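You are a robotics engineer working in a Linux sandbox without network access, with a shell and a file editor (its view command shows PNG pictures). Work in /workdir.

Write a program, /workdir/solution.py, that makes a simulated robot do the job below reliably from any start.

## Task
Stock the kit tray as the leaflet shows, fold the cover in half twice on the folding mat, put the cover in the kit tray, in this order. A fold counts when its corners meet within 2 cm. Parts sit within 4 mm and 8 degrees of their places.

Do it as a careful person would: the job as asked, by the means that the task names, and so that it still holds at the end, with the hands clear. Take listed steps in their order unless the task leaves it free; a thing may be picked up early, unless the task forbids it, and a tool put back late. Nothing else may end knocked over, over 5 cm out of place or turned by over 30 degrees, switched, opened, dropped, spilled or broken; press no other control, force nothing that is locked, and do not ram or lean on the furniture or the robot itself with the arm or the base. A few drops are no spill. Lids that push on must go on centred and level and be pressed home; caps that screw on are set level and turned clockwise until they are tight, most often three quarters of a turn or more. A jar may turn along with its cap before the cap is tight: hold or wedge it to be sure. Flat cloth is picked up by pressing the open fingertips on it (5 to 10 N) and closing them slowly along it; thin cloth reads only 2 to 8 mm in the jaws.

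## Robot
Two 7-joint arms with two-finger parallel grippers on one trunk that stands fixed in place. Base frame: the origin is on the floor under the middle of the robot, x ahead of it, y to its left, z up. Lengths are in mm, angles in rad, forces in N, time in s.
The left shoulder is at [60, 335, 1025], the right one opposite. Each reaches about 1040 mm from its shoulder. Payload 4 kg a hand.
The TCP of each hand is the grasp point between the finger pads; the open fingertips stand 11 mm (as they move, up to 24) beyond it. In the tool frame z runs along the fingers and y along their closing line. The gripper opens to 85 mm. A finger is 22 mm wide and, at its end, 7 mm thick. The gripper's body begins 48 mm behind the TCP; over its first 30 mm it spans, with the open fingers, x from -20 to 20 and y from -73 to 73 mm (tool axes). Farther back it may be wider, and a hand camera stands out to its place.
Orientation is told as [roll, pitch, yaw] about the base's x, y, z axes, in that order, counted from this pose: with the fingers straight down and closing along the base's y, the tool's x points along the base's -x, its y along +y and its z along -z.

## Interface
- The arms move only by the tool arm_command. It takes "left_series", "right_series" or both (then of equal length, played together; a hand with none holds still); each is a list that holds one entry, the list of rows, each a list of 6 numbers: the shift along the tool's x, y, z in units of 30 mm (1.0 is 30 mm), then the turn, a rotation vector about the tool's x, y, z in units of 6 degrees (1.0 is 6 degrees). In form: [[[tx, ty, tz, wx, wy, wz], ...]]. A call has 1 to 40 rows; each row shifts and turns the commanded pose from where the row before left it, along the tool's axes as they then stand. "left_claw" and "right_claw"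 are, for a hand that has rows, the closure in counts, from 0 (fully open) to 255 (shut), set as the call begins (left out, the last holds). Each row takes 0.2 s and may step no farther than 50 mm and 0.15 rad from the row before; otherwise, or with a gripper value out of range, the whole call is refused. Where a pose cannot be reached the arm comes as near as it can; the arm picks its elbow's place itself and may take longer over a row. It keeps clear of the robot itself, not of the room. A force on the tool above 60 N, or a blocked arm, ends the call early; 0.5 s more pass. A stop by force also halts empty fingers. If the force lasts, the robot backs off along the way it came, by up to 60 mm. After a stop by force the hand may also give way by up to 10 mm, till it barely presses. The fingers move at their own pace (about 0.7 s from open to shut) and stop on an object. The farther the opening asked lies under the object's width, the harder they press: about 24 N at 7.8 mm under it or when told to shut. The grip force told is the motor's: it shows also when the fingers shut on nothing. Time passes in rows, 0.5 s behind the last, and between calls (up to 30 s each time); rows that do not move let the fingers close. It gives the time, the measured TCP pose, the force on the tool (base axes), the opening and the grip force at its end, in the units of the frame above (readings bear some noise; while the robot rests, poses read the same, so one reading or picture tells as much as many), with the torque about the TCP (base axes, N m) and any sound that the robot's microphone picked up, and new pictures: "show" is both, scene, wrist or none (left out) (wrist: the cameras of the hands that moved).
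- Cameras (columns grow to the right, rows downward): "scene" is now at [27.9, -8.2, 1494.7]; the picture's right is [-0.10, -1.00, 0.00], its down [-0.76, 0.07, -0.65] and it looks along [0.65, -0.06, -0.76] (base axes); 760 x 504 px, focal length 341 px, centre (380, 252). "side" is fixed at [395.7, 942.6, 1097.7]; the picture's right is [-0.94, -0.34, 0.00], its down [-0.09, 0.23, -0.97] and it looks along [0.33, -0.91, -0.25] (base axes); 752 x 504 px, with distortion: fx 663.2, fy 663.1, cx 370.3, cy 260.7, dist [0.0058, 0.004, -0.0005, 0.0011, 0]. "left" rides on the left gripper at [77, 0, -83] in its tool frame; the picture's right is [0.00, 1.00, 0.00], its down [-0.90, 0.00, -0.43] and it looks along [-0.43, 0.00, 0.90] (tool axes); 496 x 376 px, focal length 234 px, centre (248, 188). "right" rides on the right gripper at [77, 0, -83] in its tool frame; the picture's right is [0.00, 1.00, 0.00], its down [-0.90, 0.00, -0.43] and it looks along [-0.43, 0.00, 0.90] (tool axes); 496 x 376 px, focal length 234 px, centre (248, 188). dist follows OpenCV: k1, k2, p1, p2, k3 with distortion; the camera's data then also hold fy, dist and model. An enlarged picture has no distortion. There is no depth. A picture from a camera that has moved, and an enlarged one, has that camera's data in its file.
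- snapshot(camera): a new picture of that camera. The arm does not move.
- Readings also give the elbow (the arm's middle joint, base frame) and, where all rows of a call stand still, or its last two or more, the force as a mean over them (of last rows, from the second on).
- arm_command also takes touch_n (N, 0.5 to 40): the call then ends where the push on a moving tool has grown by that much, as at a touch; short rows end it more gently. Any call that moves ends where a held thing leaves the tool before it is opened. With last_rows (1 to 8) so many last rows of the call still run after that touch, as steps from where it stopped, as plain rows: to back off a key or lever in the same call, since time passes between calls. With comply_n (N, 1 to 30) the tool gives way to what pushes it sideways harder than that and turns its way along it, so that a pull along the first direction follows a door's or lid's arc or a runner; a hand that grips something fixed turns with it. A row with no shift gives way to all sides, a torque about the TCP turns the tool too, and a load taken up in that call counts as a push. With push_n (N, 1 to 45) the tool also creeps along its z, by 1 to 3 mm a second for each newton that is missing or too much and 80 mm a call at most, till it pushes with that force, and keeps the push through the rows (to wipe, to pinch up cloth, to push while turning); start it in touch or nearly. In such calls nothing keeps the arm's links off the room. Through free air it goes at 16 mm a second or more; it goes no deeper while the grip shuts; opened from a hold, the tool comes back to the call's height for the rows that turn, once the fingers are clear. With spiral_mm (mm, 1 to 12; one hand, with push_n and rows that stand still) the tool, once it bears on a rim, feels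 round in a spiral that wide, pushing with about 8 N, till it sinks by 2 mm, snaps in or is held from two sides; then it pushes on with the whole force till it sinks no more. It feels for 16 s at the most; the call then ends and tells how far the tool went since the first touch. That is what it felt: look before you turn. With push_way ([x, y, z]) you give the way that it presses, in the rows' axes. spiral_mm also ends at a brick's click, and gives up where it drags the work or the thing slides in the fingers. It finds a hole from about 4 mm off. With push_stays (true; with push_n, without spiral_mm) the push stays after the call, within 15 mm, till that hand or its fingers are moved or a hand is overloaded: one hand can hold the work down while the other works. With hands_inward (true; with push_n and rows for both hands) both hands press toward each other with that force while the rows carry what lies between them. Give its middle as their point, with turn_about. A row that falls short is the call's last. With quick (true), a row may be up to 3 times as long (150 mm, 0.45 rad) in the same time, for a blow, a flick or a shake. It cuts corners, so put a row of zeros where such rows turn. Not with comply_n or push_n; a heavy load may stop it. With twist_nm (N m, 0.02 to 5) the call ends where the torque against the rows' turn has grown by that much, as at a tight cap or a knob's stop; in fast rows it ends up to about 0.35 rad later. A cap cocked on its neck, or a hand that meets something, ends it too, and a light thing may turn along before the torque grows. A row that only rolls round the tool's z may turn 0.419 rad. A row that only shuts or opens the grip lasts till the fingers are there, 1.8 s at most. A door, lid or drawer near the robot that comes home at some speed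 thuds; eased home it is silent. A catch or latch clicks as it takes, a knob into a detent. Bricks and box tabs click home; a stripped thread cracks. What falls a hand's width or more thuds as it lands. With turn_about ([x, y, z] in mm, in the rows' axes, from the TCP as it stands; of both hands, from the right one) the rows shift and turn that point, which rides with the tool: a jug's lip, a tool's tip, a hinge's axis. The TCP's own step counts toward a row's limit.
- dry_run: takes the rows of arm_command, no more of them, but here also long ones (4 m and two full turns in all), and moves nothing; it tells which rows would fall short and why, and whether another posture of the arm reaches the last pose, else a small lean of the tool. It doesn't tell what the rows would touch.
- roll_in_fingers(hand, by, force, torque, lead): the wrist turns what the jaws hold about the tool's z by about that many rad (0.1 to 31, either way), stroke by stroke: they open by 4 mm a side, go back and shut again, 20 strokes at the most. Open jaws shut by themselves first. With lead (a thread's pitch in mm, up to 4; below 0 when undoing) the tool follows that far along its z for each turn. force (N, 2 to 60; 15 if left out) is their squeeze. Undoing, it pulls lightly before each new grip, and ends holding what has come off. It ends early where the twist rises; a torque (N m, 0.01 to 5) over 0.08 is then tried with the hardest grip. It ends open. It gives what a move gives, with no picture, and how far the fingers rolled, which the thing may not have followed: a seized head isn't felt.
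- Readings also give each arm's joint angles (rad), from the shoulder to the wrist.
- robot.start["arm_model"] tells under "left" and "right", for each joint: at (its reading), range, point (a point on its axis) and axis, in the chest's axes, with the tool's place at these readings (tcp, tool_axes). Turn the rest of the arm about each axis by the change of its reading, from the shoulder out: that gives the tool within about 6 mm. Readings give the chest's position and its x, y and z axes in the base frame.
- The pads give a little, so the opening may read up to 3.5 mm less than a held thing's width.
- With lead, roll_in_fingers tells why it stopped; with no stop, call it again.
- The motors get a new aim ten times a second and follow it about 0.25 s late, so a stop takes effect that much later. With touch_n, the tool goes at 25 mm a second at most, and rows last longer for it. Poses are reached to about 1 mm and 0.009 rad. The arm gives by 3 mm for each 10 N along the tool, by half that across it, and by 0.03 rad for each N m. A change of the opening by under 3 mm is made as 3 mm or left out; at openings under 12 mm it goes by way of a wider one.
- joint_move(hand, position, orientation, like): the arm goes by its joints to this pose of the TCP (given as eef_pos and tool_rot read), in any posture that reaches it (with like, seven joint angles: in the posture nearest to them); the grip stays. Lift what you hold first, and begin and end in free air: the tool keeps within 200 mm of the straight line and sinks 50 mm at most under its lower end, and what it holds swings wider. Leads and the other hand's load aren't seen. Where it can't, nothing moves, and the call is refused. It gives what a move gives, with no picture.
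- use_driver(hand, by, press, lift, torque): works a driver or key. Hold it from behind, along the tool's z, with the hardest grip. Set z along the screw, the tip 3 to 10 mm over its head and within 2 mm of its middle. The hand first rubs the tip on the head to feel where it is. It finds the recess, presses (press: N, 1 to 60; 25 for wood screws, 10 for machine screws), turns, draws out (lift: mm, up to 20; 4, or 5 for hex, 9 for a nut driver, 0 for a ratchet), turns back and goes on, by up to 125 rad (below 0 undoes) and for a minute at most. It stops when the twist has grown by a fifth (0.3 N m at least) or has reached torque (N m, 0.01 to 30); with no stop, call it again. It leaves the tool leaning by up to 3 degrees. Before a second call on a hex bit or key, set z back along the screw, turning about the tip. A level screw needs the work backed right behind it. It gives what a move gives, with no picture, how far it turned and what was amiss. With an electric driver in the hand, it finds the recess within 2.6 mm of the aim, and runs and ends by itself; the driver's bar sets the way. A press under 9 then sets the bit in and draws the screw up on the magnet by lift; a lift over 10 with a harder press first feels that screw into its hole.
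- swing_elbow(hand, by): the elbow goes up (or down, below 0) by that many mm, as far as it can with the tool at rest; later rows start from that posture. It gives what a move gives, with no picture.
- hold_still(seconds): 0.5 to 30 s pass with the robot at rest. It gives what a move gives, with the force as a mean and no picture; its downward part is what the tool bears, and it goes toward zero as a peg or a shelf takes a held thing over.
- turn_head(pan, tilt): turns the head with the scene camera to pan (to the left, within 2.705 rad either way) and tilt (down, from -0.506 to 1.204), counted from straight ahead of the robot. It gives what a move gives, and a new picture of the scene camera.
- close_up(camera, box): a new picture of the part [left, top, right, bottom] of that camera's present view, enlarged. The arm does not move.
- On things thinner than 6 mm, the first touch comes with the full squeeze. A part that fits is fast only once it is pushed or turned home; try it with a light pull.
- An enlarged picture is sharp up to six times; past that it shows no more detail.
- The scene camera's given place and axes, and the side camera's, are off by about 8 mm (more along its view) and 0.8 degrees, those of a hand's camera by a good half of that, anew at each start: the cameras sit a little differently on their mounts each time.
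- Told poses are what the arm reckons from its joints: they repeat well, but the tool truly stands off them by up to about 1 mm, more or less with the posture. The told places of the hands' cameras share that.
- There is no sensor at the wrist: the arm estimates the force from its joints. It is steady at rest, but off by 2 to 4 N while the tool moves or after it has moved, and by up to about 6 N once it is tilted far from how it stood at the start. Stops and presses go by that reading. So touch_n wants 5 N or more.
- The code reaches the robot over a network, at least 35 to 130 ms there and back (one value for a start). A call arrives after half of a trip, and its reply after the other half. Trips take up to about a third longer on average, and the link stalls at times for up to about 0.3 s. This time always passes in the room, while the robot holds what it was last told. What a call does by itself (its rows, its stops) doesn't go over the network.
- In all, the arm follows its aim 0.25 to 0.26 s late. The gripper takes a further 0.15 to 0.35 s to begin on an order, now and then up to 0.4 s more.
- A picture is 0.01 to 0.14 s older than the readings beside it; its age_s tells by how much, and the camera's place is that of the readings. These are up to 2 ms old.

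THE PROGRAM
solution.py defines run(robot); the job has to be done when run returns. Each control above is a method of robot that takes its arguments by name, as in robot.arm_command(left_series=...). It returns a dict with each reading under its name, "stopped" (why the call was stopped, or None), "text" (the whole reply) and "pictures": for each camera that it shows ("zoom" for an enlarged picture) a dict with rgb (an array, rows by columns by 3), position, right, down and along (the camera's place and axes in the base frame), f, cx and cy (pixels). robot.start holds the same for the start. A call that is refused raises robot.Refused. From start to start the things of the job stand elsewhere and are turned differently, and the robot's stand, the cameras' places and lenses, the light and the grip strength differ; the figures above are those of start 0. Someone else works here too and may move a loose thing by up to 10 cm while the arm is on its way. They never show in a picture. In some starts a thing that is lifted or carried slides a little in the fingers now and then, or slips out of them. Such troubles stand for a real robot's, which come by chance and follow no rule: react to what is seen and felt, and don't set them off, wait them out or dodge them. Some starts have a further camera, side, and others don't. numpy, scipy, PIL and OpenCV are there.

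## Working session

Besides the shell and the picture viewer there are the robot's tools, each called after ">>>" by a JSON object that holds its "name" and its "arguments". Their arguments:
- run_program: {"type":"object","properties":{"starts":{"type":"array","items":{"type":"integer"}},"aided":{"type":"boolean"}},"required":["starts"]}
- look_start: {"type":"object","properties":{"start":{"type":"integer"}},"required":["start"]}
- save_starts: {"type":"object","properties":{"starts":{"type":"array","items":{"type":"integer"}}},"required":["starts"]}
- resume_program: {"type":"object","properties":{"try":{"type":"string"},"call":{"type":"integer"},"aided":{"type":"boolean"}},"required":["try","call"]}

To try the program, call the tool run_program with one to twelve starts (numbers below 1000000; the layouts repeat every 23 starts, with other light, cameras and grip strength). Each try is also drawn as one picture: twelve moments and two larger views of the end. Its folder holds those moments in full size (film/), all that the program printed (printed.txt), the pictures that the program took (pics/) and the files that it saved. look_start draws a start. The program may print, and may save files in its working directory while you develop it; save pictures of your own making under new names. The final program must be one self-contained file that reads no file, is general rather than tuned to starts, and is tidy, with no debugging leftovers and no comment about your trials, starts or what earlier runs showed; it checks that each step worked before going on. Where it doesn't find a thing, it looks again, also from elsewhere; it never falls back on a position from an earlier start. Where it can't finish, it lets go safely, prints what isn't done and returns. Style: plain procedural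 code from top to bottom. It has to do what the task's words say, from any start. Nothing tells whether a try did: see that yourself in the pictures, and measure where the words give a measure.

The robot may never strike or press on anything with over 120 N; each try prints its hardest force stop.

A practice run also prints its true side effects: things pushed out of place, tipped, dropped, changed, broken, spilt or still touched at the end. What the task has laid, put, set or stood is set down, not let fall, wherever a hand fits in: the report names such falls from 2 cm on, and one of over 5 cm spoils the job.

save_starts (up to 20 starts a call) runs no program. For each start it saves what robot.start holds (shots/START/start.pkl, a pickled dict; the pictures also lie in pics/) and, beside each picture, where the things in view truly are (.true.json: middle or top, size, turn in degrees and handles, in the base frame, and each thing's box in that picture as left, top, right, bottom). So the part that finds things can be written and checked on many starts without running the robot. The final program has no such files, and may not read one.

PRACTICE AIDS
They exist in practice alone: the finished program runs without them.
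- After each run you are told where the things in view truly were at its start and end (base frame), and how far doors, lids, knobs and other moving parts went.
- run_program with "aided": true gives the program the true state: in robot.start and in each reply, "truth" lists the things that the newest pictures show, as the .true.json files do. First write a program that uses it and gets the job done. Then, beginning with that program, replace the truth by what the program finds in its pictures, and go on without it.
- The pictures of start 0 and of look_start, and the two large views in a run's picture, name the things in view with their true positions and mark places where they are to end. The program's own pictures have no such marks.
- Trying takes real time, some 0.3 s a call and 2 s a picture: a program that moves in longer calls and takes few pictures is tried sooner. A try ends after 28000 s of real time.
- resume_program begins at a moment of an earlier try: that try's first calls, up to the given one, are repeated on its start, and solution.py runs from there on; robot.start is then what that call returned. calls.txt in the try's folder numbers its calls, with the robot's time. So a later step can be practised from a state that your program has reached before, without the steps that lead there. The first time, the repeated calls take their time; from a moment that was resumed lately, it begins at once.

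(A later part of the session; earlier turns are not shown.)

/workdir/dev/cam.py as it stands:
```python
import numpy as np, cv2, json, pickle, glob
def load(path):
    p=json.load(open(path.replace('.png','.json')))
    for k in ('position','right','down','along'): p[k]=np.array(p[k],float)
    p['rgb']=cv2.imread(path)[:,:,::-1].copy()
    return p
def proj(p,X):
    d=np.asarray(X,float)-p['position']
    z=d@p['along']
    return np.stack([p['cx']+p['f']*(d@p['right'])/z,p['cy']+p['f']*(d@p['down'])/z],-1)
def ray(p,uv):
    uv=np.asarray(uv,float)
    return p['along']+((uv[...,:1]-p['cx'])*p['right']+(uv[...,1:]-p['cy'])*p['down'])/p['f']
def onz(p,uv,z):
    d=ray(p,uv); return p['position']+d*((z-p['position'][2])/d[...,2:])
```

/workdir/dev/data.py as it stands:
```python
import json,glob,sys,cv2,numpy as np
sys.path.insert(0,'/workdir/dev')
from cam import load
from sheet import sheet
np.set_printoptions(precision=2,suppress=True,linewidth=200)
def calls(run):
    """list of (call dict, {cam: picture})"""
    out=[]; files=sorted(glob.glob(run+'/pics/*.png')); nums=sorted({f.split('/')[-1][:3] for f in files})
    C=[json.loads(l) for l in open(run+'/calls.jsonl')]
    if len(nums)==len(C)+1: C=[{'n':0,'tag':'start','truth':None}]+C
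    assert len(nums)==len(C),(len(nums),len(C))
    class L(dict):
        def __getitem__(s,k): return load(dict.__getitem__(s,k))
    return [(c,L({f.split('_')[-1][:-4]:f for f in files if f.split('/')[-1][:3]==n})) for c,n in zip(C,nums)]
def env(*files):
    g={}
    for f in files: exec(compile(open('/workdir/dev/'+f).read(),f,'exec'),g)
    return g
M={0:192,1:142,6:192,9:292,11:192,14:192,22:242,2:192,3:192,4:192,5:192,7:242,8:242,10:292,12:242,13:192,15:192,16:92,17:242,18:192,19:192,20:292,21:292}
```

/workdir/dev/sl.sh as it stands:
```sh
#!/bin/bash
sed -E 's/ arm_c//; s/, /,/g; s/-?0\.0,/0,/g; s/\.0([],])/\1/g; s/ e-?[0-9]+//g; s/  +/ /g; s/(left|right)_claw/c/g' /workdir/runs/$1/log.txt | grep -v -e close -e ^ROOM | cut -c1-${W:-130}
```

View /tmp/a.png

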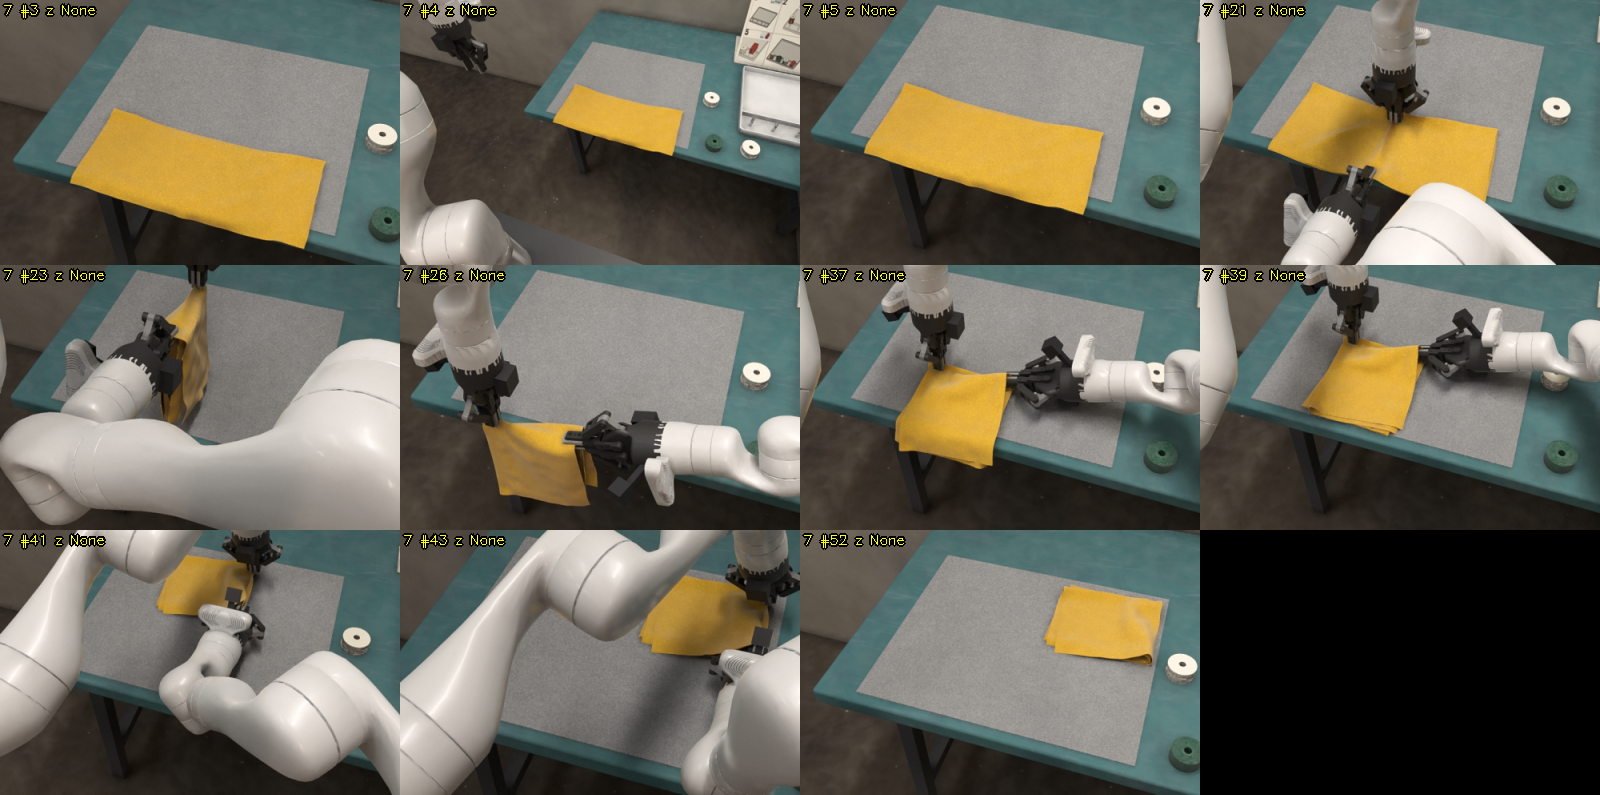

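```bash
cd /workdir; python - <<'E'
import json,glob
for s in range(23):
    f=glob.glob('shots/%d/pics/*scene.true.json'%s)
    if not f: continue
    t=json.load(open(f[0])); t=t if isinstance(t,list) else t.get('things',t)
    if s==0: print([x for x in t if x['name'] in('cover',) or 'mat' in x['name'] or 'tray' in x['name']]); print([x['name'] for x in t])
    print(s,[(x['name'][:8],x.get('centre') or x.get('top'),x.get('yaw',x.get('turn'))) for x in t if 'mat' in x['name'] or 'tray' in x['name']])
E
cat dev/t_mock.py; grep ROOM runs/011_start*/log.txt | cut -c1-260
```

```text
[{'name': 'cover', 'centre': [692.0, 199.0, 764.0], 'corners': [[626.0, 341.0, 748.0], [568.0, 246.0, 755.0], [699.0, 84.0, 743.0], [777.0, 159.0, 771.0]], 'top_z': 803.0, 'own_corners': [[776.0, 234.0, 743.0], [728.0, 108.0, 743.0], [747.0, 175.0, 790.0], [626.0, 341.0, 748.0]], 'lies_open': 0.23, 'box': [231, 222, 325, 286]}, {'name': 'kit tray', 'top': [818.0, -348.0, 744.0], 'size': [282.0, 232.0], 'yaw': -90.0}, {'name': 'kit tray', 'centre': [778.0, -348.0, 765.0], 'size': [290.0, 320.0, 50.0], 'yaw': -90.0, 'tilt': 0, 'foot_top_z': [740.0, 790.0], 'box': [410, 178, 527, 260]}]
['thread spool', 'webbing coil', 'piping reel', 'webbing coil', 'piping reel', 'tack box', 'cover', 'kit tray', 'kit tray']
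0 [('kit tray', [818.0, -348.0, 744.0], -90.0), ('kit tray', [778.0, -348.0, 765.0], -90.0)]
1 [('kit tray', [818.0, -398.0, 744.0], -90.0), ('kit tray', [778.0, -398.0, 765.0], -90.0)]
2 [('folding ', [718.0, 192.0, 742.0], -90.0), ('kit tray', [818.0, -348.0, 744.0], -90.0), ('kit tray', [778.0, -348.0, 765.0], -90.0)]
3 [('folding ', [718.0, 192.0, 742.0], -90.0), ('kit tray', [818.0, -348.0, 744.0], -90.0)]
4 [('kit tray', [818.0, -348.0, 744.0], -90.0)]
5 [('folding ', [718.0, 192.0, 742.0], -90.0), ('kit tray', [818.0, -348.0, 744.0], -90.0), ('kit tray', [778.0, -348.0, 765.0], -90.0)]
6 [('folding ', [718.0, 192.0, 742.0], -90.0), ('kit tray', [818.0, -348.0, 744.0], -90.0), ('kit tray', [778.0, -348.0, 765.0], -90.0)]
7 [('kit tray', [818.0, -298.0, 744.0], -90.0)]
8 [('folding ', [718.0, 242.0, 742.0], -90.0), ('kit tray', [818.0, -298.0, 744.0], -90.0), ('kit tray', [778.0, -298.0, 765.0], -90.0)]
9 [('folding ', [718.0, 292.0, 742.0], -90.0), ('kit tray', [818.0, -248.0, 744.0], -90.0), ('kit tray', [778.0, -248.0, 765.0], -90.0)]
10 [('folding ', [718.0, 292.0, 742.0], -90.0), ('kit tray', [818.0, -248.0, 744.0], -90.0), ('kit tray', [778.0, -248.0, 765.0], -90.0)]
11 [('folding ', [718.0, 192.0, 742.0], -90.0), ('kit tray', [818.0, -348.0, 744.0], -90.0), ('kit tray', [778.0, -348.0, 765.0], -90.0)]
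12 [('kit tray', [818.0, -298.0, 744.0], -90.0)]
13 [('kit tray', [818.0, -348.0, 744.0], -90.0), ('kit tray', [778.0, -348.0, 765.0], -90.0)]
14 [('kit tray', [818.0, -348.0, 744.0], -90.0), ('kit tray', [778.0, -348.0, 765.0], -90.0)]
15 [('folding ', [718.0, 192.0, 742.0], -90.0), ('kit tray', [818.0, -348.0, 744.0], -90.0)]
16 [('kit tray', [818.0, -448.0, 744.0], -90.0), ('kit tray', [778.0, -448.0, 765.0], -90.0)]
17 [('folding ', [718.0, 242.0, 742.0], -90.0), ('kit tray', [818.0, -298.0, 744.0], -90.0), ('kit tray', [778.0, -298.0, 765.0], -90.0)]
18 [('folding ', [718.0, 192.0, 742.0], -90.0), ('kit tray', [818.0, -348.0, 744.0], -90.0), ('kit tray', [778.0, -348.0, 765.0], -90.0)]
19 [('folding ', [718.0, 192.0, 742.0], -90.0), ('kit tray', [818.0, -348.0, 744.0], -90.0), ('kit tray', [778.0, -348.0, 765.0], -90.0)]
20 [('folding ', [718.0, 292.0, 742.0], -90.0), ('kit tray', [818.0, -248.0, 744.0], -90.0), ('kit tray', [778.0, -248.0, 765.0], -90.0)]
21 [('folding ', [718.0, 292.0, 742.0], -90.0), ('kit tray', [818.0, -248.0, 744.0], -90.0)]
22 [('folding ', [718.0, 242.0, 742.0], -90.0), ('kit tray', [818.0, -298.0, 744.0], -90.0), ('kit tray', [778.0, -298.0, 765.0], -90.0)]
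# kinematic mock: checks that the cloth routines run and stay in reach
from data import *
from cam import load
import pickle
g=env('head.py','motion.py','vision.py','survey.py','stock.py','cloth.py'); room=g['room']; now=g['now']
from scipy.spatial.transform import Rotation
g.update(LOG=print,TAG=print,SHOW=lambda *a:None)
P={'left':np.array([430,600,1000,np.pi,0,0.]),'right':np.array([430,-300,1000,-np.pi,0,0.])}; W={'left':36,'right':36}
g['here']=lambda h:P[h].copy(); g['measured']=lambda h:(P[h][:3].copy(),g['axes'](P[h])); g['opening']=lambda h:W[h]
def move(robot,goals,grip=None,**k):
    for h,p in goals.items():
        p=np.atleast_2d(p)
        for q in p:
            if not g['within_reach'](h,q): print('UNREACH',h,q)
        P[h]=p[-1].astype(float) if 'touch_n' not in k else P[h]+np.r_[0,20 if h=='left' else -20,0,0,0,0]
        if V: print('   ',h,p.round(1).tolist())
    for h,w in (grip or {}).items(): W[h]=max(w,2)
    return True
def stay(robot,hs,n,grip=None,**k):
    for h,w in (grip or {}).items(): W[h]=max(w,2)
g.update(move=move,stay=stay,zoom_on=lambda *a:None); V=0
g.update(STROKE=36,FOLD2=(32,21,.6),STOW=(60,36),snap=lambda *a:None,edge_near=lambda p,q,o:q); now.update(left_force=[0,0,0],right_force=[0,0,0])
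for m in (92,192,292):
    room.update(table=740.,mat=np.array([718,m,0.]),scene=None,tray=np.array([778,m-540,0.]))
    def out(s,n):
        f='/workdir/runs/006_start%d/pics/%03d_zoom.png'%(s,n); pic=load(f); pic['rgb']=np.float32(pic['rgb'])
        return g['cover_outline'](pic,np.array([460,-100]),np.array([1000,510]))+(0,m-192)
    g['view_cover']=lambda r:out(0,16)
    print(m,g['trail_out'](None,out(0,6)),g['lay_out'](None,False))
    print(g['take_edge'](None,out(0,30),[np.array([555,m-150]),np.array([550,m+290])]),g['lay_out'](None,True)); g['give_up_hold'](None)
    print(g['lies_flat'](out(0,30)))
    V=m==292 and len(sys.argv)>1
    Q=lambda x0,x1,y0,y1:np.array([[x0,m+y0],[x1,m+y0],[x1,m+y1],[x0,m+y1]],float)
    print(g['first_fold'](None,Q(522,866,-236,176)),g['second_fold'](None,Q(680,850,-236,176)),g['stow_cover'](None,Q(680,850,-245,-40)))
    print(g['first_fold'](None,Q(512,924,-237,107)),g['second_fold'](None,Q(700,906,-237,107)),g['stow_cover'](None,Q(700,906,-245,-75)))
runs/011_start0/log.txt:ROOM {'wall': -668.0, 'stocked': [], 'held': None, 'error': {'left': array([-2.9 ,  1.97,  6.68,  0.89, -3.45,  0.67]), 'right': array([-0.07,  2.46, -3.68, -2.44, -3.88,  7.01]), 'scene': array([ 3.64, -4.06, -3.5 , -7.65,  1.24,  0.67
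runs/011_start1/log.txt:ROOM {'wall': -719.0, 'stocked': [], 'held': None, 'error': {'left': array([-0.96, -2.09, -1.21,  3.64, -3.87, -3.12]), 'right': array([  2.35,   2.83, -11.12,  -1.22,  -2.05,   0.07]), 'scene': array([  1.31,  -7.26,  -5.99, -17.15,  -
runs/011_start16/log.txt:ROOM {'wall': -767.0, 'stocked': [], 'held': None, 'error': {'left': array([ 5.22, -0.71, -1.6 ,  1.  , -1.81, -1.61]), 'right': array([ 5.48,  0.25, -2.46,  0.36, -6.89, -0.29]), 'scene': array([ -9.22,  -6.39,   7.74, -10.66,   7.14,
runs/011_start21/log.txt:ROOM {'wall': -566.0, 'stocked': [], 'held': None, 'error': {'left': array([ 3.27,  0.51, -7.99,  4.2 ,  1.61,  3.75]), 'right': array([-0.06, -1.22, -0.53,  0.8 ,  1.29,  0.3 ]), 'scene': array([-10.  ,  -7.03, -11.86,   1.5 , -12.89,
runs/011_start5/log.txt:ROOM {'wall': -665.0, 'stocked': [], 'held': None, 'error': {'left': array([-2.06,  0.17,  3.48,  3.02,  1.46, -3.88]), 'right': array([-1.69,  0.69, -4.31,  3.2 ,  3.92,  2.27]), 'scene': array([ -0.27, -14.56, -13.39,  -3.22,  -3.67, 
runs/011_start6/log.txt:ROOM {'wall': -668.0, 'stocked': [], 'held': None, 'error': {'left': array([ 4.28, -1.11,  3.64, -2.64, -1.26,  3.27]), 'right': array([  2.01,  -3.86, -12.02,   2.78,  -7.88,   8.04]), 'scene': array([-0.64,  2.28,  3.95,  1.47, -1.87,
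runs/011_start7/log.txt:ROOM {'wall': -617.0, 'stocked': [], 'held': None, 'error': {'left': array([ 0.  , -1.46, -7.93, 10.72, -8.05,  4.47]), 'right': array([-1.81,  1.02, -5.82, -5.51, -2.49,  4.27]), 'scene': array([-4.06,  1.18,  1.02, -7.81, -5.23, -6.63
runs/011_start9/log.txt:ROOM {'wall': -569.0, 'stocked': [], 'held': None, 'error': {'left': array([-1.58, -5.63,  2.52,  8.09, -2.47, -2.01]), 'right': array([ 2.68,  0.75, -6.63,  8.07,  2.09,  5.76]), 'scene': array([ -6.8 ,  -4.15, -10.33, -10.06,   0.2 , 
```

```bash
cd /workdir; grep -v -e close -e ^ROOM -e 'cover \[' runs/029_start7/log.txt | sed -E 's/ arm_c//; s/, /,/g; s/-?0\.0,/0,/g; s/\.0([],])/\1/g; s/  +/ /g; s/(left|right)_claw/c/g' | grep -v '^C' | cut -c1-215 | sed -n '1,75p'
```

```text
#1 171.0 1 |l [429.3,600.4,999.1] r[0,0,-3.14] F[-0.3,-0.3,1.3] w36.5 e413 |r [431.6,-300,1000.6] r[0,0,-3.14] F[-1.1,1.9,-0.2] w36.5 e-349
#6 178.2 30 c=87 |r [441.3,240.4,745.5] r[1.2,0,-1.57] F[-2.6,1.4,1.9] w56.4 e64
#7 179.3 2 |r [470,240.8,748.6] r[1.2,0,-1.57] F[-1.7,2.3,1.8] w56.4 e59
#8 181.2 8 touch_n=5 |r [480.8,241.3,746.9] r[1.2,0,-1.57] F[-2,0.7,3] w56.4 e58
 ! stopped in row 7 (right hand): the force on the tool changed by as much as was asked; the commanded pose now lies on the row's line,as far along as the tool got
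#9 182.8 5 |r [478.7,241.8,771.4] r[1.2,0,-1.57] F[-1.7,1.3,1.6] w56.4 e52
#10 184.0 3 |r [483.8,241.4,784.9] r[1.19,0,-1.57] F[-2.1,2.2,-0.1] w56.4 e48
#12 185.6 2 c=135 |r [478.4,240.8,777] r[1.2,0,-1.57] F[-1.1,2.9,1.8] w40.5 e52
#13 186.6 2 c=177 |r [474.7,241.2,772.1] r[1.2,0,-1.57] F[-1.6,2.4,1.3] w26.4 e54
#14 188.1 2 c=216 |r [471.3,241.5,766.4] r[1.2,0,-1.57] F[-2.4,1.9,1.7] w13.7 e55
#15 189.6 2 c=255 |r [469.4,241.3,759.6] r[1.2,0.01,-1.57] F[-1.6,1.8,0.4] w2.5 e56
#16 190.6 2 |r [469.4,241.2,759.6] r[1.2,0.01,-1.57] F[-1.8,2,0.5] w2.5 e56
#18 194.0 13 c=147 |l [618.2,239.4,773.2] r[0,0,3.12] F[-0.9,-1.1,1.4] w36.5 e270
#19 196.0 7 push_n=9.4 |l [618.4,239.1,767.2] r[0,0,3.13] F[-2.1,1.1,9.5] w36.5 e269
#20 199.2 4 push_n=9.4 c=255 |l [619.1,237.4,768.6] r[0,0.01,3.12] F[0.4,-0.4,8.7] w2.1 e268
#22 202.7 13 |l [659.3,243.4,981.9] r[0,-0.01,3.12] F[-0.5,-0.5,1.1] w2.1 e284 |r [509.2,242,977.2] r[1.25,0,-1.57] F[0.5,2.9,0.3] w2.5 e-10
#24 204.2 swing hand=right by=300 |r [509,241.7,977.3] r[1.25,0,-1.57] F[0.1,2.7,0] w2.5 e0
 ! right hand out of reach,approached as far as the arm can: row 1
#25 211.9 34 |l [438,353,836.3] r[0,0,-1.59] F[1.4,-1.8,2.1] w2.1 e293 |r [437.5,203.9,828] r[1.25,0,-0] F[-3.8,7.5,-0.6] w2.5 e-393
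#27 213.1 swing hand=right by=300 |r [437,204,828.1] r[1.25,0,-0] F[-4,7.1,-0.9] w2.5 e-393
 ! right hand out of reach,approached as far as the arm can: row 1
#28 214.0 1 |l [450.8,352.7,830.5] r[0,0,-1.59] F[0.9,-3.3,1.7] w2.1 e292 |r [449.7,203.9,822.1] r[1.25,0.13,-0.04] F[-2.1,6.7,-2.4] w2.5 e-392
#29 215.3 swing hand=right by=300 |r [449.9,203.8,821.9] r[1.25,0.13,-0.04] F[-2.3,6.9,-1.7] w2.5 e-391
 ! right hand out of reach,approached as far as the arm can: row 1
#30 216.1 1 |l [462.9,352.6,824.6] r[0,-0.01,-1.59] F[1.4,-2.3,0.4] w2.1 e295 |r [461.9,203.7,816.8] r[1.24,0.26,-0.09] F[-3.5,6.1,-3.1] w2.5 e-392
#31 217.0 swing hand=right by=300 |r [462.4,204,817.1] r[1.24,0.26,-0.09] F[-4.2,6,-2.8] w2.5 e-392
 ! right hand out of reach,approached as far as the arm can: row 1
#32 217.8 1 |l [475,352.7,819] r[0,0,-1.59] F[0.3,-1.7,1.1] w2.1 e291 |r [475,204.2,810.5] r[1.22,0.38,-0.13] F[-5.6,6.3,-0.8] w2.5 e-390
#33 218.7 swing hand=right by=300 |r [475.1,204.2,810.6] r[1.22,0.38,-0.14] F[-5.5,6.6,-0.5] w2.5 e-390
 ! right hand out of reach,approached as far as the arm can: row 1
#34 219.5 1 |l [486.6,352.9,812.7] r[0,0,-1.59] F[0.6,-3.2,2.4] w2.1 e290 |r [485.9,203.5,804.2] r[1.21,0.51,-0.18] F[-4.5,8.5,-1.5] w2.5 e-388
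#35 224.2 swing hand=right by=300 |r [487,203.4,804.6] r[1.2,0.51,-0.18] F[-4.1,8.3,-1.9] w2.5 e-156
 ! right hand out of reach,approached as far as the arm can: row 1
#36 227.2 12 |l [622,352.7,779.9] r[0,0,-1.58] F[-1.5,-4.1,3.1] w2.1 e289 |r [621.1,203.6,772.1] r[-0.02,1.25,-1.59] F[-4.7,9.8,-1.3] w2.5 e-185
#38 229.1 6 |l [696.9,352.7,781.3] r[0,0,-1.6] F[-0.1,-4,0.6] w2.1 e296 |r [696.3,203.9,772] r[-0.01,1.25,-1.59] F[-4.3,8.5,-1.7] w2.5 e-184
#40 235.9 30 |l [863.5,185.3,780.3] r[0.05,0.32,3.13] F[-1.9,-0.1,0.3] w2.1 e251 |r [722.6,177.4,771.1] r[-0.02,1.25,3.12] F[0,2.3,0.3] w2.5 e10
#42 238.8 11 |l [861.3,24.4,778.1] r[0.17,0.43,-3.13] F[-2.2,1.3,2.5] w2.1 e181 |r [721.7,20,772.6] r[-0.02,1.25,3.12] F[2.5,1.7,0.3] w2.5 e-29
#45 240.8 3 c=213 |r [720.4,20.9,772] r[-0.02,1.25,3.13] F[-1.3,0.3,0.4] w14.4 e-28
#46 243.4 10 |r [660.4,20.8,853] r[-0.02,1.25,3.13] F[-0.8,2.2,0.8] w14.4 e-39
#48 245.2 3 c=165 |l [861.7,24.9,777.7] r[0.17,0.43,-3.12] F[1.5,-0.4,1.3] w30.0 e181
#49 246.4 3 |l [861.8,26.4,877.1] r[0.17,0.43,-3.12] F[1.1,-0.3,-0.3] w30.0 e187
#51 251.7 18 c=147 c=147 |l [431.2,600.9,1000.9] r[0,0,3.14] F[0.4,1.9,2.4] w35.9 e413 |r [430,-298.2,1002.2] r[0,-0.01,-3.14] F[-1.3,1.4,-2.9] w36.5 e-408
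```

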